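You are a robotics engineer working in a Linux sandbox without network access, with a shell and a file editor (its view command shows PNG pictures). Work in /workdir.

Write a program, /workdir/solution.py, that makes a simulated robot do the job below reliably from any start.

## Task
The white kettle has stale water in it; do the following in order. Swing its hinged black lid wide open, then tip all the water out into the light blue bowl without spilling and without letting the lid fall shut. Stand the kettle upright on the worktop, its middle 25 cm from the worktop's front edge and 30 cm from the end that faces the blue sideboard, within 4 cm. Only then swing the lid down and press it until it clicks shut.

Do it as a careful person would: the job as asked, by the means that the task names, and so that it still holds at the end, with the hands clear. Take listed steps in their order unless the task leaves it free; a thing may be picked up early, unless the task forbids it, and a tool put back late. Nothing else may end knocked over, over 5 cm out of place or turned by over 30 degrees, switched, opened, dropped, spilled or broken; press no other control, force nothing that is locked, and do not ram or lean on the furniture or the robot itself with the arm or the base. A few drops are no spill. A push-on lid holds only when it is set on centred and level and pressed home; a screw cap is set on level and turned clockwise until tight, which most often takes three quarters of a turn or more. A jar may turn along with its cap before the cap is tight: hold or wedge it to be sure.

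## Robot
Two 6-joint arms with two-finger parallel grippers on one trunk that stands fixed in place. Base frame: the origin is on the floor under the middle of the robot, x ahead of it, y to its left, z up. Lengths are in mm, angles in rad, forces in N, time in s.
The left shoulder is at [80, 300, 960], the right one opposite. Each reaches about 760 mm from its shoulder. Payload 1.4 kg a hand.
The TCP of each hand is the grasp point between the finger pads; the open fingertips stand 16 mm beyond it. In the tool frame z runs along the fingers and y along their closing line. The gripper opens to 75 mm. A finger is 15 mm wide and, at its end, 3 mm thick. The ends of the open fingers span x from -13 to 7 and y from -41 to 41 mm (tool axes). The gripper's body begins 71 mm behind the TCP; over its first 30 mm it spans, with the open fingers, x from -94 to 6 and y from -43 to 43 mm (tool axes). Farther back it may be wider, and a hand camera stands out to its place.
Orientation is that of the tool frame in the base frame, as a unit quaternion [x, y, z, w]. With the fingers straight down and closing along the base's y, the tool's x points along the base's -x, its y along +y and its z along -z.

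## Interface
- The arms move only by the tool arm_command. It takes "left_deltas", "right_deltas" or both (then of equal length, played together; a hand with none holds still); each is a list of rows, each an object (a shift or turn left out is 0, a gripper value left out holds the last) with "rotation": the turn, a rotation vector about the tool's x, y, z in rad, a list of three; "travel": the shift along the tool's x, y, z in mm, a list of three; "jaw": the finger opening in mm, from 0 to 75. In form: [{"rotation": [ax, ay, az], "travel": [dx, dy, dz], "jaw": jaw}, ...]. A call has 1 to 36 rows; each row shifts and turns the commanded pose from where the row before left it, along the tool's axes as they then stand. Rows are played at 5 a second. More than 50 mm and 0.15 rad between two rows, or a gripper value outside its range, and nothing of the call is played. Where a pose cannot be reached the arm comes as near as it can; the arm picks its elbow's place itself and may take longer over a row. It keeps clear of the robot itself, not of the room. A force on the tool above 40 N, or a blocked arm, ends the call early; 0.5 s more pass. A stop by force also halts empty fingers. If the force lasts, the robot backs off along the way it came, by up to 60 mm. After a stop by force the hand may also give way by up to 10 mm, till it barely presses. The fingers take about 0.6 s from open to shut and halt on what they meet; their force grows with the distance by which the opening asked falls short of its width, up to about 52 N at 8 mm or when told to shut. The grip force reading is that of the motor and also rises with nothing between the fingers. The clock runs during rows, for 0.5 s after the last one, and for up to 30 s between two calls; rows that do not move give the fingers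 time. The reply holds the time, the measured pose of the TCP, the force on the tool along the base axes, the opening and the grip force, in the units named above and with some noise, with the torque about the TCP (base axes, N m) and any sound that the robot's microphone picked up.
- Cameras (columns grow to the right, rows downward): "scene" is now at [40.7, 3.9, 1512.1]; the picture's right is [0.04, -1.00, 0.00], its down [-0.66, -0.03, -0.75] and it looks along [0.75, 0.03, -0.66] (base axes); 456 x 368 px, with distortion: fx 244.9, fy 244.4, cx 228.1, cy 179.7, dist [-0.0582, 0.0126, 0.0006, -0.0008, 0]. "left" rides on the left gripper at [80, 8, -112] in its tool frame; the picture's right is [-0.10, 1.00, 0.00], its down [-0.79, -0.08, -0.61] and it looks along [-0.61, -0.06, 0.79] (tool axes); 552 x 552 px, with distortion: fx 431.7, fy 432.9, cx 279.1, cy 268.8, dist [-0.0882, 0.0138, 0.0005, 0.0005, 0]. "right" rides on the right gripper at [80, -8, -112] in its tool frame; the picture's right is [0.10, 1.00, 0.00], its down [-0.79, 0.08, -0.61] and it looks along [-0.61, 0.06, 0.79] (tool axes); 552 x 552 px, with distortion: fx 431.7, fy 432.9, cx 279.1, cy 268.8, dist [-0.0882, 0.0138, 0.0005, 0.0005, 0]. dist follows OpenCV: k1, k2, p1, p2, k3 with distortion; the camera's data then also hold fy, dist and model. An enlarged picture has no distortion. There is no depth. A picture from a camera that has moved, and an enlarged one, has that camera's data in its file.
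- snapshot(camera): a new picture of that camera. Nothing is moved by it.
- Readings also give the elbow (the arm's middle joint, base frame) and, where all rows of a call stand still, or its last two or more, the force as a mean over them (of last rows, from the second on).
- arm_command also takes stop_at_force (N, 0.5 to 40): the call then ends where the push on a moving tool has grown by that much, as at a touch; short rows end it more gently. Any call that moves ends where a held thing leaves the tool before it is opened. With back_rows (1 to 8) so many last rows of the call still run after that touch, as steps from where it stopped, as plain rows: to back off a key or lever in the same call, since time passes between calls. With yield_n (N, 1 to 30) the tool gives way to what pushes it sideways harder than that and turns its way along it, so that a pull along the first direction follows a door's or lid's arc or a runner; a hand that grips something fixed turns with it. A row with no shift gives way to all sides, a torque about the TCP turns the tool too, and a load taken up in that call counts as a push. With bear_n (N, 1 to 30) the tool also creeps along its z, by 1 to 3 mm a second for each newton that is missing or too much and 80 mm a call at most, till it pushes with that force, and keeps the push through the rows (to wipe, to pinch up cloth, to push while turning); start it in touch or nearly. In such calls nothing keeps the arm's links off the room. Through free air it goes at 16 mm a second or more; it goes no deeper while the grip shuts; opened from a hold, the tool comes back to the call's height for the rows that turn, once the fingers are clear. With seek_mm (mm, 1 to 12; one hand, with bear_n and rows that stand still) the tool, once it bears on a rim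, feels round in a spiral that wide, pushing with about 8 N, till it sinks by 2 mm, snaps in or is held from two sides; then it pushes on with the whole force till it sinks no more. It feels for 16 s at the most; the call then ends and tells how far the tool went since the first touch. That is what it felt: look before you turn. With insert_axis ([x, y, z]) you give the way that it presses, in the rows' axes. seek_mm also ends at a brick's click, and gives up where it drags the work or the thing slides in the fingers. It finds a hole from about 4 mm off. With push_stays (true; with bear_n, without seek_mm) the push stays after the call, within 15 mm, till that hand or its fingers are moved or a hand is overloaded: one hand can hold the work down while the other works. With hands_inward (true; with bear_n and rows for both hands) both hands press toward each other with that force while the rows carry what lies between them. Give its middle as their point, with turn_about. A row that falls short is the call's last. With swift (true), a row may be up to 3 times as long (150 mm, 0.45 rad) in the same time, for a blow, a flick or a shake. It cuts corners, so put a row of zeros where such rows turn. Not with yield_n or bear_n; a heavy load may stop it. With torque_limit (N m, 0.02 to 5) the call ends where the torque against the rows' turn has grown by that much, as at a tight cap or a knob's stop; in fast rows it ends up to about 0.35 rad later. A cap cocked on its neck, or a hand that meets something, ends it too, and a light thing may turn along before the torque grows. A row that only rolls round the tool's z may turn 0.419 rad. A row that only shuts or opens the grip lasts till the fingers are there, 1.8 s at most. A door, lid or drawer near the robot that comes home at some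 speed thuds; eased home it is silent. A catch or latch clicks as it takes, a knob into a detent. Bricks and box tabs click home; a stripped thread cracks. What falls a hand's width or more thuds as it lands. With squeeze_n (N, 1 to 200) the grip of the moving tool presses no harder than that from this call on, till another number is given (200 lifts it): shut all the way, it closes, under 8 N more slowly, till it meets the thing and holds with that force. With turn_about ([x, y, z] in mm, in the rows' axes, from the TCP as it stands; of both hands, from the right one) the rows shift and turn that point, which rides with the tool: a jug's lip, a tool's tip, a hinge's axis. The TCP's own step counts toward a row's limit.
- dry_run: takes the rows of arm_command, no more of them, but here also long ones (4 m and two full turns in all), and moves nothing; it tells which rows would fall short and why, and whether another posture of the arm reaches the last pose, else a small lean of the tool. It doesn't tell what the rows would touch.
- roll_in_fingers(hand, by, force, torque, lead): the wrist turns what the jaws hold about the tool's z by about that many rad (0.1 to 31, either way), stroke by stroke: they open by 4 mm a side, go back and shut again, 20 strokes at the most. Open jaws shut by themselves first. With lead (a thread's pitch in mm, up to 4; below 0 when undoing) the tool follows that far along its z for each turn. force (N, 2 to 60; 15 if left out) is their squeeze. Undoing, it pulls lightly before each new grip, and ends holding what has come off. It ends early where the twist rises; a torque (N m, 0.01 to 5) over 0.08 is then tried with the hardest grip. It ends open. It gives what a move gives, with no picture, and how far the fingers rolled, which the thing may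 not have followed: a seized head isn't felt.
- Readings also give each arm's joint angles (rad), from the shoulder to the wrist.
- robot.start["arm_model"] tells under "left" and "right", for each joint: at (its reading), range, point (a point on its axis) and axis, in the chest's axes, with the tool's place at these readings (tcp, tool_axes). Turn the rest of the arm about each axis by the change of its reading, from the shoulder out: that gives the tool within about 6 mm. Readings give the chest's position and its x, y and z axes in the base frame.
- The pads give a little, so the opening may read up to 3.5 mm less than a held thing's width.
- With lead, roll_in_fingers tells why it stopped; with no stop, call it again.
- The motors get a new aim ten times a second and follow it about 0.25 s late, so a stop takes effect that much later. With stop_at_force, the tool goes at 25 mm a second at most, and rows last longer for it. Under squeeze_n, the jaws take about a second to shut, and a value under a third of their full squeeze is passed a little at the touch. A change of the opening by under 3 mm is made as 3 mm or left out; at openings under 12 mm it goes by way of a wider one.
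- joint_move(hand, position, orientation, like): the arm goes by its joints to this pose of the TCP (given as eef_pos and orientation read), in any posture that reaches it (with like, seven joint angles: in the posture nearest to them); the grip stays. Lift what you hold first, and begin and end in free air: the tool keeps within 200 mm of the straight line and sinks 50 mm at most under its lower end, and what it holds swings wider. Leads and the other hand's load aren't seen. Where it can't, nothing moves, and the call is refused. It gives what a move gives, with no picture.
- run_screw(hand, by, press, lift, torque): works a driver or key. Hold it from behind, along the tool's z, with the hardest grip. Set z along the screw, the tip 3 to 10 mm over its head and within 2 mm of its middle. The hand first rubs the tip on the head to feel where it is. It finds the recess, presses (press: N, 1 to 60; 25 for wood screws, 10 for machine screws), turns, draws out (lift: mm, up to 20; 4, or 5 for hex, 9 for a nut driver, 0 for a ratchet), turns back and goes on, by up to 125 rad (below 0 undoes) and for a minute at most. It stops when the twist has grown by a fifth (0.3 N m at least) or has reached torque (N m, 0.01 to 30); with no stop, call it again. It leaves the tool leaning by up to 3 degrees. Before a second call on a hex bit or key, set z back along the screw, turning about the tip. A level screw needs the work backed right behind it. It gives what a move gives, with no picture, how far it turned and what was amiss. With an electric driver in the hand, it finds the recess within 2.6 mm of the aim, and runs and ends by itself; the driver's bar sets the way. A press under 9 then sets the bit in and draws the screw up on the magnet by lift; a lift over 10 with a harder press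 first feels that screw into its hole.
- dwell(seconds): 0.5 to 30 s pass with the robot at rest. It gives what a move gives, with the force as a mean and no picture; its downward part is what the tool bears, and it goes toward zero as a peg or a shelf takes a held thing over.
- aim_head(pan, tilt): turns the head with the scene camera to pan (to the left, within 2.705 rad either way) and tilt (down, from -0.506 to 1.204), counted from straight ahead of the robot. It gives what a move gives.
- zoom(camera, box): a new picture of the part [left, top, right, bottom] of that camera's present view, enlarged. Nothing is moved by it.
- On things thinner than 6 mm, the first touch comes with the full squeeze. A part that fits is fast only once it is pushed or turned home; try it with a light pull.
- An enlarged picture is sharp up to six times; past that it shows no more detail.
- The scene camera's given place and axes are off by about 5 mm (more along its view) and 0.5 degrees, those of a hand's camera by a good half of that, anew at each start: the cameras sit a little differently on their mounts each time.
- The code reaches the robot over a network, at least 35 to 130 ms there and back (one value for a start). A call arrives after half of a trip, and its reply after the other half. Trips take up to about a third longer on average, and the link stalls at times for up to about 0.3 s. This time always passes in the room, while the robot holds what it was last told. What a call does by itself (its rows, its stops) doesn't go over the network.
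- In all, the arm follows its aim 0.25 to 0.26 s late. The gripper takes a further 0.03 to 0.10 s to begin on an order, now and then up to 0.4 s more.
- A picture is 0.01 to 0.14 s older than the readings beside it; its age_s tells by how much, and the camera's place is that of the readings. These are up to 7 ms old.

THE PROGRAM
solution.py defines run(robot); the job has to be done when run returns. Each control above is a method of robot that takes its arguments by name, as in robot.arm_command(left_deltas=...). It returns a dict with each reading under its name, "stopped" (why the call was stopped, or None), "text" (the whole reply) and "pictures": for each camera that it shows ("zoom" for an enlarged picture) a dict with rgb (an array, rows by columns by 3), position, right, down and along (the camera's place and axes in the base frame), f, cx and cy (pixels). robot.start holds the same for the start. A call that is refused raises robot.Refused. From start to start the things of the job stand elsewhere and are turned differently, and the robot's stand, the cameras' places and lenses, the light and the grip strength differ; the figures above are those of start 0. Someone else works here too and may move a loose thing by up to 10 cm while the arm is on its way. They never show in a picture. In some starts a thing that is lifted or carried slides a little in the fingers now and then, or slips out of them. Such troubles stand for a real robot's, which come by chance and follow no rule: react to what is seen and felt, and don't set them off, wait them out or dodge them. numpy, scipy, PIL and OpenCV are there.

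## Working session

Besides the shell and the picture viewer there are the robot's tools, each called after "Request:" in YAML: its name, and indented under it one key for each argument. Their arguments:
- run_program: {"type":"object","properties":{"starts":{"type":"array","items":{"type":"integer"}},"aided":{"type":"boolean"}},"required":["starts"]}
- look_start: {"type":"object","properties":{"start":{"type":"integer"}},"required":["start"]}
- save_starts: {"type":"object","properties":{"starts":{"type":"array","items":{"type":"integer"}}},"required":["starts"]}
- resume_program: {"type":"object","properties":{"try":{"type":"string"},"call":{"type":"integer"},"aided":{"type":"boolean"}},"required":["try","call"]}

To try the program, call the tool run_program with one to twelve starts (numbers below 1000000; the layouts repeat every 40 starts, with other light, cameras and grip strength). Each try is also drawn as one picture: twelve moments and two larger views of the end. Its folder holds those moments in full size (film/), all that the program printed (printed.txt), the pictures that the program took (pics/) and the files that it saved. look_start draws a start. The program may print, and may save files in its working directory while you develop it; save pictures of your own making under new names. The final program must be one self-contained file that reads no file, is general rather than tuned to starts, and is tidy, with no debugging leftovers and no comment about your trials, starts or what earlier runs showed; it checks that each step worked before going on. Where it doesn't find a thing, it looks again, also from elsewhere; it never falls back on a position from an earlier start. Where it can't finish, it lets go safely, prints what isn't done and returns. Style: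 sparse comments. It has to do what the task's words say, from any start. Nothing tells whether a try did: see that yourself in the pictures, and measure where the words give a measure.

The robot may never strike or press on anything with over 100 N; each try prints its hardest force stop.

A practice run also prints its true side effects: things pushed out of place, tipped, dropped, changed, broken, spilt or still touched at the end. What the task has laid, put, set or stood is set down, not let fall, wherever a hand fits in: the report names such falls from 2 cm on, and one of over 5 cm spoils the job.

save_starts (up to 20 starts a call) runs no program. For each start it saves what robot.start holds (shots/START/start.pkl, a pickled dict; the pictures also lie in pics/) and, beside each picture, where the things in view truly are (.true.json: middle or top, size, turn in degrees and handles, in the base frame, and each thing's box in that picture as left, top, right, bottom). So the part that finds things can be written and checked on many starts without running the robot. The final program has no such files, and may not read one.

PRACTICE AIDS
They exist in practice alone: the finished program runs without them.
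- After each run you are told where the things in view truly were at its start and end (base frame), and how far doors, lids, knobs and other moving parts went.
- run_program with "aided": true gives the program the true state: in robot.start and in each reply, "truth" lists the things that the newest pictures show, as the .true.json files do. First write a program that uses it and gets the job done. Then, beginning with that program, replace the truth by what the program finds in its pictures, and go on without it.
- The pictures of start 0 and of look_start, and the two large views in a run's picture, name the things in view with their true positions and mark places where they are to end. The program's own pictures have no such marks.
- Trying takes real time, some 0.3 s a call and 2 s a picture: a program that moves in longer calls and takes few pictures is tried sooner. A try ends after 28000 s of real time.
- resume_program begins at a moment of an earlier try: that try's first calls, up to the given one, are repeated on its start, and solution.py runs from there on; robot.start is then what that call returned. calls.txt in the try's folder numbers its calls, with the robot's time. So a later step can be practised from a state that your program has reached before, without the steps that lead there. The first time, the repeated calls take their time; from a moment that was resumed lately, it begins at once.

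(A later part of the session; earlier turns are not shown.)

```bash
cd /workdir && cat src/f_job.py
```

```text
# ---------------------------------------------------------------- the job

VIEWS = ((-0.12, 0.72), (0.3, 0.78), (-0.5, 0.78), (0.1, 0.6))
NEAR_GOAL = 28.0
STRETCHED = -0.7  # the mark of a hold that takes the whole length of the arm
ON_WORKTOP = np.array([15, 15, 10, 0.012, 0.012, 0.2])
IN_HAND = np.array([7, 7, 7, 0.08, 0.08, 0.08])
BY_READING = np.array([20, 20, 20, 0.07, 0.07, 0.07])
GRIP = BAR + 25 * Z
SLIPS = [pose(rot(axis, angle * DEG), GRIP - drop * Z) @ pose(p=-GRIP) for axis, drop, angles in
         ((Z, 0, (9, 18, -9, 28, -18, -28)), (Y, 0, (-8, -16)), (Y, 25, (0, -15)),
          (X, 0, (8, -8, 16, -16, 26, -26)), (Y, 50, (0, -15, -30))) for angle in angles]


class Job:
    def __init__(self, robot):
        self.link = Link(robot)
        self.arms = {hand: Arm(self.link, hand) for hand in SIDE}
        self.scene = self.overview = self.view = self.corner = None
        self.eye_off = np.zeros(3)  # of the head's camera from its given place
        self.emptied = self.latched = self.lid_fell = False
        self.tried, self.grips = [], 0  # holds aimed at and holds made since the last step that worked

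    # -- looking

    def without_robot(self, pic):
        pic = dict(pic, position=pic["position"] + self.eye_off)
        for arm in self.arms.values():
            centres, radii = arm_balls(arm.hand, arm.pose)
            hide(pic, centres, radii + 4)
        return pic

    def turn_head(self, view):
        if view != self.view:
            self.link("aim_head", pan=view[0], tilt=view[1])
        self.view = view
        self.overview = self.without_robot(self.link("snapshot", camera="scene")["pictures"]["scene"])

    def close_up(self, point, size):
        height, width = self.overview["rgb"].shape[:2]
        depth = (point - self.overview["position"]) @ self.overview["along"]
        half = np.minimum(self.overview["f"] * size / depth * np.array([1.24, 1]), [width / 2, height / 2])
        middle = np.clip(project(self.overview, point), half, [width, height] - half)
        box = np.r_[middle - half, middle + half].round().astype(int).tolist()
        return self.without_robot(self.link("zoom", camera="scene", box=box)["pictures"]["zoom"])

    def places(self):
        return move(self.corner, flat_grid(range(40, 420, 8), range(-950, -30, 8)) - TOP * Z)

    def grounded(self, K):
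        """Slides the head's camera along its line of sight till the kettle it saw stands on the worktop."""
        eye = self.overview["position"]
        ray = move(K, 100 * Z) - eye
        slide = ray * (TOP - K[2, 3]) / ray[2]
        if abs(self.eye_off + slide).max() < 25:
            self.eye_off, self.overview["position"] = self.eye_off + slide, eye + slide
            self.corner = shifted(self.corner, slide + (self.corner[:3, 3] - eye) * slide[2] / (eye[2] - TOP))
        return standing(*(K[:3, 3] + slide)[:2], yaw_of(K))

    def find_kettle(self):
        """The standing kettle's pose and its lid's angle (the lid rests only shut or wide open), or None."""
        for spot in kettle_spots(self.overview, self.places()):
            pic = self.close_up(spot + 140 * Z, 200)
            share, _, K = best_fit(fit_kettle(pic, K, lid, ON_WORKTOP, K[:3, 3]) for K, lid in guess_kettle(pic, spot)[:5])
            if share > 0.52:
                raised = fit_kettle(pic, K, OPEN, ON_WORKTOP, K[:3, 3]).lid_share > 0.33
                return self.grounded(K), OPEN * raised
        return None

    def look(self):
        """Finds the worktop, the bowl and the kettle, if need be with the head turned elsewhere."""
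        bowl = kettle = None
        for view in VIEWS:
            self.turn_head(view)
            if self.corner is None:
                corner, score = find_worktop(self.overview)
                if score < 0.3:
                    continue
                self.corner = corner
            kettle = kettle or self.find_kettle()
            if bowl is None:
                place, score = find_bowl(self.overview, self.places())
                bowl = place if score > 0.3 else None
            if bowl is not None and kettle:
                self.scene = Scene(self.corner, bowl, *kettle, list(self.tried))
                if view != VIEWS[0]:
                    self.turn_head(VIEWS[0])
                return
        raise Setback("the worktop, the bowl or the upright kettle is not to be seen")

    def watch(self, arm, spread=IN_HAND, search=15):
        """Sees how the kettle sits in the hand and whether its lid has fallen; tells if it was seen."""
        K, lid, tcp = arm.kettle, self.scene.lid, arm.pose[:3, 3]
        pic = self.close_up(move(K, 130 * Z + 20 * X), 220)
        fit = fit_kettle(pic, K, lid, spread, tcp, search)
        if lid and fit.lid_share < 0.25:
            fallen = fit_kettle(pic, K, 0, spread, tcp, search)
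            if fallen.share > max(fit.share + 0.1, 0.5):
                fit, self.scene.lid, self.lid_fell = fallen, 0, True
        for slip in SLIPS:
            if fit.share > 0.55 or spread is not IN_HAND:
                break
            fit = best_fit([fit, fit_kettle(pic, K @ slip, self.scene.lid, IN_HAND, tcp, search)])
        if fit.share > 0.4:
            arm.hold(fit.kettle)
        return fit.share > 0.4

    def watch_bowl(self, arm):
        """Sees where the bowl is now, beside or under the held kettle; tells if it was seen."""
        pic = self.close_up(self.scene.bowl + 40 * Z, 240)
        hide(pic, move(arm.kettle, KETTLE_BALLS[:, :3]), KETTLE_BALLS[:, 3] + 14)
        place, score = find_bowl(pic, flat_grid(*(np.arange(-160, 161, 8) + c for c in self.scene.bowl[:2])))
        if score > 0.25:
            self.scene.bowl = place
        return score > 0.25

    def sight(self, arm, K, *doubts):
        """The standing kettle's pose as the arm reads it, by the hand's camera and a guess."""
        self.link("snapshot", camera=arm.hand)
        pic, knob = arm.picture(), move(K, KNOB)
        ray = unit(knob - pic["position"])
        for doubt in doubts:
            fit = best_fit(fit_kettle(pic, shifted(K, ray * doubt * off), self.scene.lid, BY_READING * doubt, knob, int(51 * doubt))
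                           for off in (0, -14, 14))
            if fit.share > 0.45:
                return fit.kettle
        raise Setback("the kettle does not show where it was expected")

    # -- taking and leaving

    def travel(self, arm, T, jaw=None):
        for stage in self.scene.plan_travel(arm.hand, arm.aim, T) if self.scene else [T]:
            arm.glide(by_joints(arm.hand, arm.aim, stage), pace=1.6, jaw=jaw, trim=np.zeros(6))

    def take(self, arm, grasp, squeeze=200, above=0.0):
        """Closes in by the hand's camera and grips; gives the kettle's pose for this arm's readings."""
        far, near = STAND_OFFS
        seen = self.scene.kettle
        self.tried.append(seen @ grasp)
        self.travel(arm, backed(seen @ grasp, far), jaw=75)
        K = self.sight(arm, seen, 1, 1.7)
        arm.way_in = far - near
        for _ in range(3):
            arm.go(backed(K @ grasp, near) @ pose(p=-above / 2 * X))
            K, before = self.sight(arm, K, 0.45, 1), K
            if gap(K @ grasp, before @ grasp)[0] < 12:
                break
        aside = np.linalg.norm((move(K, KNOB) - move(seen, KNOB))[:2])
        if gap(K, seen)[1] > 12 * DEG or aside > 30 and len(self.tried) == 1:
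            raise Setback("the hand does not find the kettle where the head saw it")
        # A wrist that is askew of its reading sees the way to go askew as well.
        axes, target, tcp = blend(K, seen, 0.7)[:3, :3], K @ grasp, arm.pose[:3, 3]
        target[:3, 3] = tcp + axes @ K[:3, :3].T @ (target[:3, 3] - tcp)
        arm.way_in = far
        self.grips += 1
        arm.go(target @ pose(p=(-above, 0, -45)), jaw=JAW, pace=0.7)
        arm.go(target, pace=0.4, trim=arm.corrected(0.9)[1])
        if gap(arm.pose, arm.aim)[0] > 14:
            raise Setback("the fingers met something on their way in")
        arm.jaws(0, squeeze_n=squeeze)
        if abs(arm.read("gripper_width") - THICK) > 4.5:
            raise Setback("the fingers missed their hold")
        return pose(axes, target[:3, 3] - axes @ grasp[:3, 3])

    def take_knob(self, arm, grasp, squeeze):
        """Comes down to the knob at a slant, so low as to brush the lid; after a miss at another height."""
        lower = (4, 7, 1, 10)[self.grips % 4] - 3 * bool(self.scene.lid)
        return self.take(arm, swing(self.scene.lid) @ grasp @ pose(p=lower * X), squeeze, above=6 + max(lower, 0))

    def withdraw(self, arm):
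        """Stands down what the hand carries, lets go and parks the arm out of the view."""
        if gap(arm.aim, arm.park)[0] < 1:
            return
        if arm.grasp is not None and arm.holds():
            self.stand_down(arm, self.scene.plan_set_down(arm.hand, arm.grasp))
        if arm.read("gripper_width") < JAW - 8:
            arm.let_go()
        way_out, arm.way_in = arm.way_in, 0
        if way_out:
            arm.go(backed(arm.aim, way_out))
        elif arm.aim[2, 2] < -0.9:
            arm.go(pose(pointing(0, 70 * DEG), arm_foot(arm.hand) + (190, -30 * SIDE[arm.hand], 90)), pace=2)
        self.travel(arm, arm.park)
        arm.step()

    def take_up(self, arm, grasp):
        self.take(arm, grasp)
        arm.hold(self.scene.kettle)
        if not self.watch(arm, ON_WORKTOP, 30):
            arm.let_go()
            raise Setback("the kettle is not to be seen in the hand")
        K = self.scene.kettle = standing(*arm.kettle[:2, 3], yaw_of(arm.kettle))
        arm.bear(straight(arm.aim, shifted(arm.aim, LOW / 2 * Z)), load=0.95 if self.emptied else 1.1)
        self.bring(arm, shifted(K, LOW * Z), pace=0.25)
        self.watch(arm)

    def bring(self, arm, K, pace=1.0, point=np.zeros(3)):
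        """Moves the held kettle straight to a pose."""
        arm.carry(straight(arm.aimed_kettle, K, point), pace)

    def ferry(self, arm, K):
        """Moves the held kettle a long way, and sees on the way how it sits in the hand."""
        way = straight(arm.aimed_kettle, K)
        legs = int(length_of(way) / 12) + 1
        for leg in range(legs):
            if leg:
                self.watch(arm)
            self.bring(arm, way((leg + 1) / legs))

    def stand_down(self, arm, K):
        """Brings the held kettle over a stand, above the bowl if it is high, and lowers it onto it."""
        if arm.kettle[2, 3] > TOP + 2.5 * LOW:
            self.ferry(arm, self.scene.over(arm.hand, K, arm.grasp))
        for height in (LOW + 5, LOW / 2):
            self.watch(arm)
            self.bring(arm, shifted(K, height * Z), pace=0.6)
        self.watch(arm)
        arm.bear(straight(arm.aim, shifted(K, -2 * Z) @ arm.grasp), pace=0.5, load=0.0)
        self.scene.kettle = K
        arm.let_go()

    # -- the steps

    def twist(self, hand, grasp, route):
        """One stroke that turns and slides the kettle on the worktop, held by its knob."""
        arm = self.arms[hand]
        top, held = move(self.take_knob(arm, grasp, 200), KNOB[2] * Z), arm.aim
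        steps = np.c_[route[:, :3, 3] - route[0, :3, 3], np.unwrap([yaw_of(T) for T in route]) - yaw_of(route[0])]

        def stroke(u):
            *shift, turn = (np.interp(u, np.linspace(0, 1, len(steps)), column) for column in steps.T)
            return pose(rot(Z, turn), top + shift - rot(Z, turn) @ top) @ held

        arm.glide(stroke, pace=0.8)
        self.scene.kettle = route[-1]
        arm.let_go()

    def carry(self, *stands):
        """Carries the kettle to one of the stands, or puts it back if the bowl has come to be there."""
        hand, grasp, K = self.scene.plan_carry(*stands)
        arm, self.latched = self.arms[hand], False
        self.take_up(arm, grasp)
        self.watch_bowl(arm)
        self.stand_down(arm, K if self.scene.stand_mark(K) > -0.3 else self.scene.kettle)

    def make_ready(self):
        """Turns or moves the kettle till its lid and its handle are in easy reach."""
        stroke = not self.scene.lid and self.scene.plan_twist()
        if stroke:
            self.twist(*stroke)
        else:
            self.carry(*self.scene.handier_stands())

    def swing_lid(self, *angles):
        """Takes the lid by its knob and swings it to one angle after the other; gives the arm, still holding."""
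        hand, grasp, _ = LID_GRASPS[np.argmax(self.scene.lid_marks(self.scene.kettle))]
        arm, angles = self.arms[hand], (self.scene.lid, *angles)
        K = self.take_knob(arm, grasp, 25)
        held = np.linalg.inv(K @ swing(angles[0])) @ arm.aim
        for start, end in zip(angles, angles[1:]):
            arm.clicked = False
            arm.glide(lambda u: K @ swing(start + (end - start) * u) @ held, pace=0.8)
            if not arm.holds():
                raise Setback("the knob has slipped from the fingers")
            self.scene.lid = np.clip(end, 0, OPEN)
        return arm

    def open_lid(self):
        self.swing_lid(OPEN + 7 * DEG).let_go()

    def shut_lid(self):
        arm = self.swing_lid(2 * DEG) if self.scene.lid else self.swing_lid(25 * DEG, 2 * DEG)
        arm.load_at = np.zeros(3)
        for press in (0.3, 0.5):
            arm.go(arm.aim, load=-press)
            if arm.clicked:
                break
        self.latched = arm.clicked
        arm.let_go()
        if not self.latched:
            raise Setback("the lid did not click")

    def tip(self, arm, bowl, stance, to):
        """Tips the held kettle from one stance to the next, and on the way takes off what it is out of its pose."""
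        first = pouring(bowl, stance)
        onto = straight(arm.aimed_kettle, first, LIP)
        arm.carry(lambda u: onto(u) @ np.linalg.inv(first) @ pouring(bowl, stance + (to - stance) * u), 1.1)
        return to

    def tip_out(self, arm):
        """Empties the kettle and tips it back; tips it back at once where the bowl has moved away."""
        scene, bowl, stages = self.scene, self.scene.bowl, range(len(TILTS))
        stance, _ = scene.plan_stance(bowl, arm.grasp, np.array([wrap(yaw_of(arm.kettle) + np.pi), 0, 40, 0]), stages)
        self.ferry(arm, pouring(bowl, stance))
        try:
            for i in stages[1:]:
                dry = TILTS[i] < 65 * DEG
                if not self.watch(arm) and dry:
                    raise Setback("the kettle is not to be seen in the hand")
                if not scene.lid:
                    raise Setback("the lid has fallen shut")
                if TILTS[i] < 90 * DEG and not self.watch_bowl(arm) and dry:
                    raise Setback("the bowl is not to be seen")
                if np.linalg.norm(scene.bowl - bowl) > 20:
                    return
                to, mark = scene.plan_stance(bowl, arm.grasp, stance, stages[i:])
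                if mark < -0.1:
                    raise Setback("the arm cannot tip the kettle further with this hold")
                stance = self.tip(arm, bowl, stance, to)
            time.sleep(5)
            self.watch(arm)
            self.emptied = tilt_of(arm.kettle) > 102 * DEG
        finally:
            back = [i for i in (6, 4, 2, 0) if TILTS[i] < stance[3]]
            while back and arm.holds():
                stance = self.tip(arm, bowl, stance, scene.plan_stance(bowl, arm.grasp, stance, back)[0])
                self.watch(arm)
                back.pop(0)

    def pour(self):
        arm, scene = self.arms["right"], self.scene
        self.take_up(arm, POUR_GRASP)
        self.bring(arm, scene.over("right", scene.kettle, arm.grasp))
        for _ in range(3):
            self.watch(arm)
            self.tip_out(arm)
            if self.emptied:
                break
        self.stand_down(arm, scene.plan_set_down("right", arm.grasp))

    def next_step(self):
        """The step that is due by what was last seen, or None when all is done."""
        scene = self.scene
        if not self.emptied:
            if scene.ready_mark(scene.kettle) < 0.35:
                return self.make_ready
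            return self.pour if scene.lid else self.open_lid
        if self.latched and not scene.lid and scene.off_goal(scene.kettle) < NEAR_GOAL + 5:
            return None
        if scene.off_goal(scene.kettle) > NEAR_GOAL or scene.lid_marks(scene.kettle).max() < STRETCHED - 0.3:
            return lambda: self.carry(*scene.goal_stands(STRETCHED))
        return self.shut_lid


def run(robot):
    job, setbacks = Job(robot), 0
    for turn in range(30):
        try:
            for arm in job.arms.values():
                job.withdraw(arm)
            if setbacks > 9 or turn > 25:
                break
            job.look()
            step = job.next_step()
            if step is None:
                print("Not done: keeping the lid from falling shut. All else is done." if job.lid_fell else
                      "Done: the kettle is empty, stands on its place, and its lid has clicked shut.")
                return
            step()
            job.tried, job.grips = [], 0
        except Setback as setback:
            setbacks += 1
            print(f"Setback: {setback}.")
    print("Not done:", "standing the kettle on its place and shutting the lid." if job.emptied else
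          "emptying the kettle, standing it on its place and shutting the lid.")
```

```bash
cd /workdir && cat src/e_arm.py && cat src/b_model.py && cat src/z_dev.py && cat dev/pour.py && ls runs | tail -30
```

```text
# ---------------------------------------------------------------- moving

JAW = 47.0


class Link:
    """Calls the robot and keeps its latest readings."""

    def __init__(self, robot):
        self.robot, self.reading = robot, dict(robot.start)

    def __call__(self, control, **arguments):
        try:
            reply = getattr(self.robot, control)(**arguments)
        except self.robot.Refused as refusal:
            raise Setback(f"{control} was refused: {refusal}")
        self.reading.update(reply)
        return reply


class Arm:
    """The joints are soft, so the command is bent against the load and against the miss that is left."""

    def __init__(self, link, hand):
        self.link, self.hand = link, hand
        self.aim = self.command = self.pose
        self.load, self.load_at, self.trim = 0.0, np.zeros(3), np.zeros(6)
        self.grasp = None  # the tool in the kettle's frame, while the handle is held
        self.way_in = 0.0  # how far the hand has to go straight back to be clear
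        self.clicked = False
        self.park = pose(pointing(-SIDE[hand] * 50 * DEG, 20 * DEG),
                         arm_foot(hand) + 330 * level(-SIDE[hand] * 50 * DEG) + 170 * Z)
        self.mount = 0.55, np.zeros(3)
        self.picture()

    def read(self, name):
        return self.link.reading[f"{self.hand}_{name}"]

    @property
    def pose(self):
        return pose(Rotation.from_quat(self.read("orientation")).as_matrix(), self.read("eef_pos"))

    @property
    def kettle(self):
        return self.pose @ np.linalg.inv(self.grasp)

    @property
    def aimed_kettle(self):
        return self.aim @ np.linalg.inv(self.grasp)

    def picture(self):
        """The hand's latest picture without the fingers, its camera placed by the best view of them so far."""
        pic, opening = dict(self.link.reading["pictures"][self.hand]), self.read("gripper_width")
        self.mount = max(self.mount, find_fingers(pic, self.pose, opening), key=lambda mount: mount[0])
        pic["position"] = pic["position"] + self.pose[:3, :3] @ self.mount[1]
        hide_fingers(pic, self.pose, opening)
        return pic

    def hold(self, K):
        self.grasp = np.linalg.inv(K) @ self.pose
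        self.load_at = weight_in(self.grasp)

    def holds(self):
        return THICK - 8 < self.read("gripper_width") < JAW - 8

    def bent(self):
        q = inverse(self.hand, self.aim)[0] - self.load * sag(self.hand, self.aim, self.load_at) + self.trim
        return forward(self.hand, np.clip(q, LIMITS[:, 0] + 0.015, LIMITS[:, 1] - 0.015))

    def check(self, reply):
        self.clicked |= "click" in reply["text"]
        if reply["stopped"] or "out of reach" in reply["text"]:
            self.aim = self.command = self.pose
            self.load, self.trim = self.load * self.holds(), np.zeros(6)
            raise Setback(reply["stopped"] or "a pose was out of reach")

    def step(self):
        """A short move by the joints to the present aim."""
        command = self.bent()
        reply = self.link("joint_move", hand=self.hand, position=command[:3, 3].tolist(), like=self.read("joint angles"),
                          orientation=Rotation.from_matrix(command[:3, :3]).as_quat().tolist())
        self.command = command
        self.check(reply)

    def send(self, commands, jaw=None, **options):
        rows = []
        for target in commands:
            start, (distance, turn) = self.command, gap(self.command, target)
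            count = int(max(distance / 48, turn / 0.145)) + 1
            for i in range(count):
                last, self.command = self.command, blend(start, target, (i + 1) / count)
                rows.append({"travel": (last[:3, :3].T @ (self.command - last)[:3, 3]).tolist(),
                             "rotation": turn_between(last, self.command).tolist()})
        if jaw is not None:
            rows[0]["jaw"] = jaw
        for i in range(0, len(rows), 36):
            self.check(self.link("arm_command", **{f"{self.hand}_deltas": rows[i:i + 36]}, **options))

    def glide(self, curve, pace=1.0, jaw=None, load=0.0, trim=None):
        """Follows a curve of poses from rest to rest, while load and trim go over to new values."""
        rows = int(length_of(curve) / pace + 8 * abs(load - self.load))
        changes = (self.load, load), (self.trim, self.trim if trim is None else trim)
        calls = rows // 34 + 1
        for call in range(calls):
            commands = []
            for u in (call + eased(max(rows // calls, 4))) / calls:
                self.aim, self.load, self.trim = curve(u), *(a + (b - a) * u for a, b in changes)
                commands.append(self.bent())
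            self.send(commands, jaw)

    def go(self, T, **options):
        self.glide(straight(self.aim, T), **options)

    def bear(self, curve, pace=1.0, load=None):
        """Follows a curve with the kettle, in short joint moves, since rows would take its sag for a block.

        Given a load, it takes the weight up or hands it over; else it takes off the miss as it goes.
        """
        first, trim = self.load, self.trim
        count = int(length_of(curve) / pace + (0 if load is None else 8 * abs(load - first))) + 1
        for u in np.arange(1, count + 1) / count:
            if load is None:
                self.load, self.trim = self.corrected(0.25)
            else:
                self.load, self.trim = first + (load - first) * u, trim * (1 - u * (load < first))
            self.aim = curve(u)
            self.step()
            if not self.holds():
                raise Setback("the kettle has slipped from the fingers")

    def carry(self, curve, pace):
        self.bear(lambda u: curve(u) @ self.grasp, pace)

    def corrected(self, gain):
        """Load and trim that would take this share off the present miss."""
        miss = inverse(self.hand, self.aim)[0] - inverse(self.hand, self.pose)[0]
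        give = sag(self.hand, self.aim, self.load_at)
        more = -miss @ give / (give @ give) if self.load > 0.3 else 0.0
        return np.clip(self.load + gain * more, 0, 1.6), np.clip(self.trim + gain * (miss + more * give), -0.1, 0.1)

    def jaws(self, opening, **options):
        self.send([self.command], opening, **options)

    def let_go(self):
        """Takes the strain off the joints, so that the hand does not spring, and opens the fingers."""
        self.grasp = None
        self.go(self.pose, trim=np.zeros(6))
        self.jaws(JAW)


# ---------------------------------------------------------------- the things

TOP = 910.0
SLAB, BEVEL = 30.0, 3.0
BOWL = np.array([[45, 0], [66, 17], [80, 40], [88, 65], [90, 82.0]])
BODY = np.array([[78, 0], [78, 30], [61.5, 196.0]])
HINGE = np.array([61.0, 0, 198.2])
KNOB = np.array([-13.6, 0, 222])
LIP = np.array([-79.0, 0, 196])
SWITCH = np.array([52.0, -97, 22])
BAR = np.array([126.0, 0, 92])
WEIGHT_AT = np.array([8.0, 0, 75])
MIDDLES = np.array([[0, 0, 0], [31.0, 0, 0]])  # of the body, and of body and handle
LID, LID_FLAT = 59.2, 43.6  # from its middle to its round edge, and to its flat one at the spout
OPEN = 82 * DEG
THICK = 22.5  # of the handle, and of the knob


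def rounded(points, step, blur):
    points = np.asarray(points, float)
    s = np.r_[0, np.cumsum(np.linalg.norm(np.diff(points, axis=0), axis=1))]
    t = np.linspace(0, s[-1], int(s[-1] / step) + 2)
    return gaussian_filter1d(np.column_stack([np.interp(t, s, c) for c in points.T]), blur / step, axis=0, mode="nearest")


def revolved(profile, n=73):
    return profile[:, None, :1] * level(np.linspace(0, 2 * np.pi, n)) + profile[:, None, 1:] * Z


def with_normals(grid):
    return grid, unit(np.cross(np.gradient(grid, axis=1), np.gradient(grid, axis=0)))


def black_parts():
    a = np.linspace(0, 2 * np.pi, 25)[:, None]
    across = np.cross(Y, unit(np.gradient(HANDLE, axis=0)))
    handle = HANDLE[:, None] + 11.4 * (np.cos(a) * across[:, None] + np.sin(a) * Y)
    dome = [[LID * u, 208.3 - 7.8 * u * u] for u in np.linspace(1, 0.01, 8)]
    lid = revolved(rounded([[52.3, 192], [LID, 195.3]] + dome, 1.5, 1.2))
    lid[..., :2] /= np.maximum(-np.cos(np.linspace(0, 2 * np.pi, 73)) * LID / LID_FLAT, 1)[:, None]
    knob = revolved(rounded([[5.4, 207], [5.4, 215.7], [11.7, 218.2], [11.7, 224.9], [0.1, 228.2]], 0.7, 1.5), 25)
    ring = revolved(rounded([[73, 0], [78.8, 0], [78.8, 15.3]], 1.5, 1))
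    return {"handle": with_normals(handle), "lid": with_normals(lid),
            "knob": with_normals(knob + KNOB * X), "ring": with_normals(ring)}


HANDLE = rounded([[52, 0, 176.2], [120.1, 0, 183.3], [129.6, 0, 47.1], [66, 0, 32.9]], 0.25, 21.3)
HANDLE = HANDLE[np.linspace(0, len(HANDLE) - 1, 49).astype(int)]
PARTS = black_parts()
BOWL_SHELL = with_normals(revolved(rounded(BOWL, 2, 5)))
KETTLE_BALLS = np.vstack(
    [np.c_[revolved(np.array([[64, 14], [60, 60], [56, 105], [51, 150], [48, 184]]), 13)[:, 1:].reshape(-1, 3), np.full(60, 15)],
     np.c_[HANDLE[12:40:4], np.full(7, 13)], [[*SWITCH, 20], [*LIP + 6 * X, 8], [50, 0, 262, 55]]])


def standing(x, y, yaw):
    return pose(rot(Z, yaw), (x, y, TOP))


def swing(angle):
    R = rot(Y, angle)
    return pose(R, HINGE - R @ HINGE)


def depth_in(pts, lid):
    """Rough signed distances of points in the kettle's frame from its body, its handle and its lid."""
    x, y, z = np.moveaxis(pts, -1, 0)
    body = np.maximum(np.hypot(x, y) - np.interp(z, BODY[:, 1], BODY[:, 0]), np.maximum(-z, z - 196))
    path = HANDLE[[0, 10, 14, 18, 31, 35, 39, 48], ::2]
    d, ab = pts[..., None, ::2] - path[:-1], np.diff(path, axis=0)
    t = np.clip((d * ab).sum(-1) / (ab * ab).sum(-1), 0, 1)
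    handle = np.hypot(np.linalg.norm(d - t[..., None] * ab, axis=-1).min(-1), y) - 11.4
    x, y, z = np.moveaxis(move(swing(-lid), pts), -1, 0)
    r, k = np.hypot(x, y), np.hypot(x - KNOB[0], y)
    u = np.maximum(r / LID, -x / LID_FLAT)
    plate = np.max([50 * (u - 1), 195 - z, z - 208.3 + 7.8 * np.minimum(u, 1) ** 2], axis=0)
    knob = np.minimum(np.maximum(k - 11, abs(z - 222) - 4), np.maximum(k - 5, abs(z - 212) - 8))
    return body, handle, np.minimum(plate, knob)


def contour(part, eye):
    """Points and outward normals where a surface turns away from the eye."""
    P, N = part
    facing = (N * (P - eye)).sum(-1)
    pts, normals = [], []
    for a, b in ((np.s_[:-1], np.s_[1:]), (np.s_[:, :-1], np.s_[:, 1:])):
        hit = facing[a] * facing[b] < 0
        w = (facing[a][hit] / (facing[a][hit] - facing[b][hit]))[:, None]
        pts.append(P[a][hit] * (1 - w) + P[b][hit] * w)
        normals.append(N[a][hit] * (1 - w) + N[b][hit] * w)
    pts, normals = np.vstack(pts), np.vstack(normals)
    keep = np.unique(np.round(pts / 3), axis=0, return_index=True)[1]
    return pts[keep], unit(normals[keep])


def outline(K, lid, eye):
    """The visible outline of the kettle's black parts in its frame: points, normals, tangents, names."""
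    eye = move(np.linalg.inv(K), eye)
    pts, normals, names = [], [], []
    for name, part in PARTS.items():
        S = swing(lid if name in ("lid", "knob") else 0)
        p, n = contour(part, move(np.linalg.inv(S), eye))
        pts.append(move(S, p))
        normals.append(n @ S[:3, :3].T)
        names += [name] * len(p)
    out = level(np.arange(72) * 5 * DEG)
    seam = out * 78 + 15.3 * Z
    seam = seam[(out * unit(eye - seam)).sum(1) > 0.3]
    pts, normals = np.vstack(pts + [seam]), np.vstack(normals + [np.tile(Z, (len(seam), 1))])
    names = np.array(names + ["seam"] * len(seam))
    ray, steps = unit(eye - pts), np.arange(-200, 200, 4.0)
    body, handle, plate = depth_in((pts + 2 * normals)[:, None] + ray[:, None] * steps[:, None], lid)
    hit = np.minimum(body, np.minimum(handle, plate)) < -0.3
    nearest = len(steps) - 1 - np.argmax(hit[:, ::-1], axis=1)
    on_white = (body[np.arange(len(pts)), nearest] < -0.3) | (names == "seam")
    seen = (~hit.any(1) | on_white & (steps[nearest] < 6)) & (depth_in(pts, lid)[0] > -1.5)
    tangents = unit(np.cross(normals, np.where((names == "seam")[:, None], pts * [1, 1, 0], ray)))
    return pts[seen], normals[seen], tangents[seen], names[seen]




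# ---------------------------------------------------------------- development logging
import pickle, traceback
np.set_printoptions(precision=2, suppress=True, linewidth=200)
import builtins, io
_LINES = []
def print(*a):
    b = io.StringIO(); builtins.print(*a, file=b); t = b.getvalue(); _LINES.append(t)
    if t.startswith(('Setback', 'Done', 'Not done', 'Mishap', 'Trace')): builtins.print(f"#{DEV.get('n')}", t[:300], end='')
DEV = dict(truth={}, fits=[], job=None, moves=[])
def _trueK():
    tr = DEV['truth']
    if 'kettle' not in tr or 'kettle lid' not in tr: return None
    k = tr['kettle']; l = tr['kettle lid']
    if k['tilt'] == 0 and k['centre'][2] < 1010:
        R = rot(Z, np.radians(k['yaw'])); c = (np.array(k['centre']) - 31 * R[:, 0] + np.array(l['pivot']) - 61 * R[:, 0]) / 2; c[2] = 910
        return pose(R, c)
    A = np.array([[31, 0, 98.], [61, 0, 199], [61, 100, 199], [124.7, 0, 113]]); B = np.array([k['centre'], l['pivot'], np.array(l['pivot']) + 100 * unit(np.array(l['axis'])), k['handles'][0]], float)
    R = Rotation.align_vectors(B - B.mean(0), A - A.mean(0))[0].as_matrix()
    return pose(R, B.mean(0) - R @ A.mean(0))
def _k(K): return f"({K[0,3]:.0f},{K[1,3]:.0f},{K[2,3]-TOP:.0f} y{yaw_of(K)/DEG:.0f} t{tilt_of(K)/DEG:.0f})"
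def _e(A, B, p): return f"{(move(A,p)-move(B,p)).round().astype(int)}{np.degrees(Rotation.from_matrix(A[:3,:3]@B[:3,:3].T).as_rotvec()).round().astype(int)}"
_call = Link.__call__
def _link(self, control, **a):
    r = _call(self, control, **a); DEV['n'] = DEV.get('n', 0) + 1
    for t in r.get('truth', []): DEV['truth'][t['name']] = t
    if control in ('arm_command', 'joint_move'):
        h = a.get('hand') or ('left' if 'left_deltas' in a else 'right'); arm = DEV['job'].arms[h]
        extra = [l for l in r['text'].split('\n') if not l.startswith(('left_', 'right_', 'chest', 'head', 'clock', 'left joints', 'right joints', 'stops so'))]
        cmd = arm.bent() if control == 'joint_move' else arm.command; lag = gap(arm.pose, cmd)[0]
        DEV['moves'].append(dict(h=h, aim=arm.aim, cmd=cmd, pose=arm.pose, load=arm.load, load_at=arm.load_at, F=r[h + '_force'], stop=r['stopped']))
        if control == 'joint_move' and 'true' not in extra and DEV['truth'] and arm.grasp is not None:
            K = _trueK(); G = np.linalg.inv(K) @ arm.pose; z = G[:3, 2]; g = -K[2, :3]
            extra.append(f"| z{K[2,3]-TOP:.0f} t{tilt_of(K)/DEG:.0f} ln{np.degrees(np.arctan2(g[1],-g[0])):.0f} lid{DEV['truth']['kettle lid']['now']} b{np.degrees(np.arctan2(z[1],z[0]))%360-90:.0f} p{-np.degrees(np.arcsin(z[2])):.0f}")
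        print(f"   #{DEV['n']} t{r['clock']:.0f} {h[0]} {len(a.get(h + '_deltas', []))}r p{arm.pose[:3,3].round().astype(int)} e{_e(arm.pose, arm.aim, np.zeros(3))} ld{arm.load:.2f} lag{lag:.0f} F{np.round(r[h+'_force']).astype(int)} w{r[h+'_gripper_width']} g{r[h+'_grip_force']:.0f}", *[x[:200] for x in extra])
    return r
Link.__call__ = _link
_fit = fit_kettle
def fit_kettle(pic, K0, lid0, spread, about, search=0):
    F = _fit(pic, K0, lid0, spread, about, search); K, lid, share = F.kettle, lid0, F.share
    rec = dict(K0=K0, lid0=lid0, spread=spread, about=about, search=search, K=K, lid=lid, share=share, lid_share=F.lid_share)
    if not DEV['fits'] or DEV['fits'][-1]['src'] is not pic['rgb']:
        small = {k: v for k, v in pic.items() if k not in ('rgb', 'hidden')}
        DEV['fits'].append(dict(src=pic['rgb'], pic=small, png=cv2.imencode('.jpg', pic['rgb'], [1, 96])[1], hidden=np.packbits(pic['hidden']), true=_trueK(), truth=dict(DEV['truth']), n=DEV['n'], tries=[]))
    DEV['fits'][-1]['tries'].append(rec)
    return F
for _name in ('find_worktop', 'find_bowl'):
    def _w(*a, _f=globals()[_name], _name=_name):
        r = _f(*a); p = r[0] if r[0].ndim == 1 else r[0][:3, 3]
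        print(f"  {_name} {p[:2].round()} score {r[1]:.2f}", DEV['truth'].get('bowl', {}).get('centre', '') if _name == 'find_bowl' else round(yaw_of(r[0]) / DEG, 1)); return r
    globals()[_name] = _w
def _after(name, self, a):
    T = _trueK(); lid = DEV['truth'].get('kettle lid', {}).get('now')
    shares = sorted((round(float(t['share']), 2) for t in DEV['fits'][-1]['tries']), reverse=True)[:3] if DEV['fits'] else ''
    if name == 'look':
        s = self.scene; print(f"LOOK K{_k(s.kettle)} lid {s.lid/DEG:.0f} shares {shares} goal {s.goal[:2].round()} off {s.off_goal(s.kettle):.0f} ready {s.ready_mark(s.kettle):.2f}", f"| true {_k(T)} lid {lid}" if T is not None else '')
    if name == 'sight':
        print(f"  sight shares {shares} moved {_e(DEV['r'], a[1], KNOB)}")
    if name == 'watch':
        arm = a[0]; t = DEV['fits'][-1]['tries']; K = arm.kettle
        print(f"  watch K{_k(K)} lip-bowl {(move(K,LIP)-self.scene.bowl).round()} shares {shares} ls {t[0]['lid_share']:.2f} moved {_e(K, t[0]['K0'], LIP)}", f"| true {_k(T)} err {_e(K, T, LIP)} lid {lid}" if T is not None else '')
for _name in ('look', 'watch', 'sight', 'twist', 'carry', 'open_lid', 'shut_lid', 'pour', 'stand_down', 'take_up'):
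    def _w(self, *a, _f=getattr(Job, _name), _name=_name, **k):
        if _name not in ('look', 'watch', 'sight'): print(_name.upper(), *[_k(x) for x in a if isinstance(x, np.ndarray) and x.shape == (4, 4) and _name == 'stand_down'], (a[0] + _k(a[2][-1])) if _name == 'twist' else '')
        r = DEV['r'] = _f(self, *a, **k); _after(_name, self, a); return r
    setattr(Job, _name, _w)
_plan_stance = Scene.plan_stance
def _pp(self, *a):
    r = _plan_stance(self, *a); print('  stance', (r[0] / [DEG, DEG, 1, DEG]).round(), 'mark %.2f' % r[1]); return r
Scene.plan_stance = _pp
_init = Job.__init__
def _i(self, robot):
    _init(self, robot); DEV['job'] = self
Job.__init__ = _i
_run = run
def run(robot):
    try: _run(robot)
    except Exception: print(traceback.format_exc()); traceback.print_exc()
    open('dev.txt', 'w').write(''.join(_LINES))
    for f in DEV['fits']: f.pop('src')
    pickle.dump(dict(fits=DEV['fits'], moves=DEV['moves']), open('log.pkl', 'wb'))
import sys,re,numpy as np,glob
# compact view of the pour: tilt/lean/lid/beta/pitch per step, tau
for d in sorted(glob.glob('/workdir/runs/'+sys.argv[1])):
    print('==',d[-12:]); line=''
    for l in open(d+'/dev.txt'):
        if '| z' in l:
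            r={k:float(v) for k,v in re.findall(r'([a-z]+)(-?[0-9.]+)',l.split('| ')[-1])}
            if r['t']>25:
                th,g=np.radians([r['t'],r['ln']]); tau=np.sin(th)*np.cos(g)*.990+np.cos(th)*.139
                gr=re.search(r' g(\d+)',l).group(1)
                line+=f" [{r['t']:.0f} ln{-r['ln']:.0f} b{r['b']:.0f} p{r['p']:.0f} L{r['lid']:.0f} τ{tau:.2f}]"
        if 'stance' in l:
            if line: print('   ',line,'g'+gr)
            line=''; print(l.strip(),end='')
    print(line)
038_start4025
038_start4026
038_start4027
038_start4028
038_start4029
038_start4031
038_start4032
038_start4033
038_start4034
038_start4035
039_start4034
039_start4035
039_start5003
039_start5027
039_start5032
039_start5038
040_start6000
040_start6001
040_start6002
040_start6004
040_start6007
040_start6009
040_start6013
040_start6034
040_start6035
040_start6037
040_start6038
040_start6039
041_start6007
041_start6013
```

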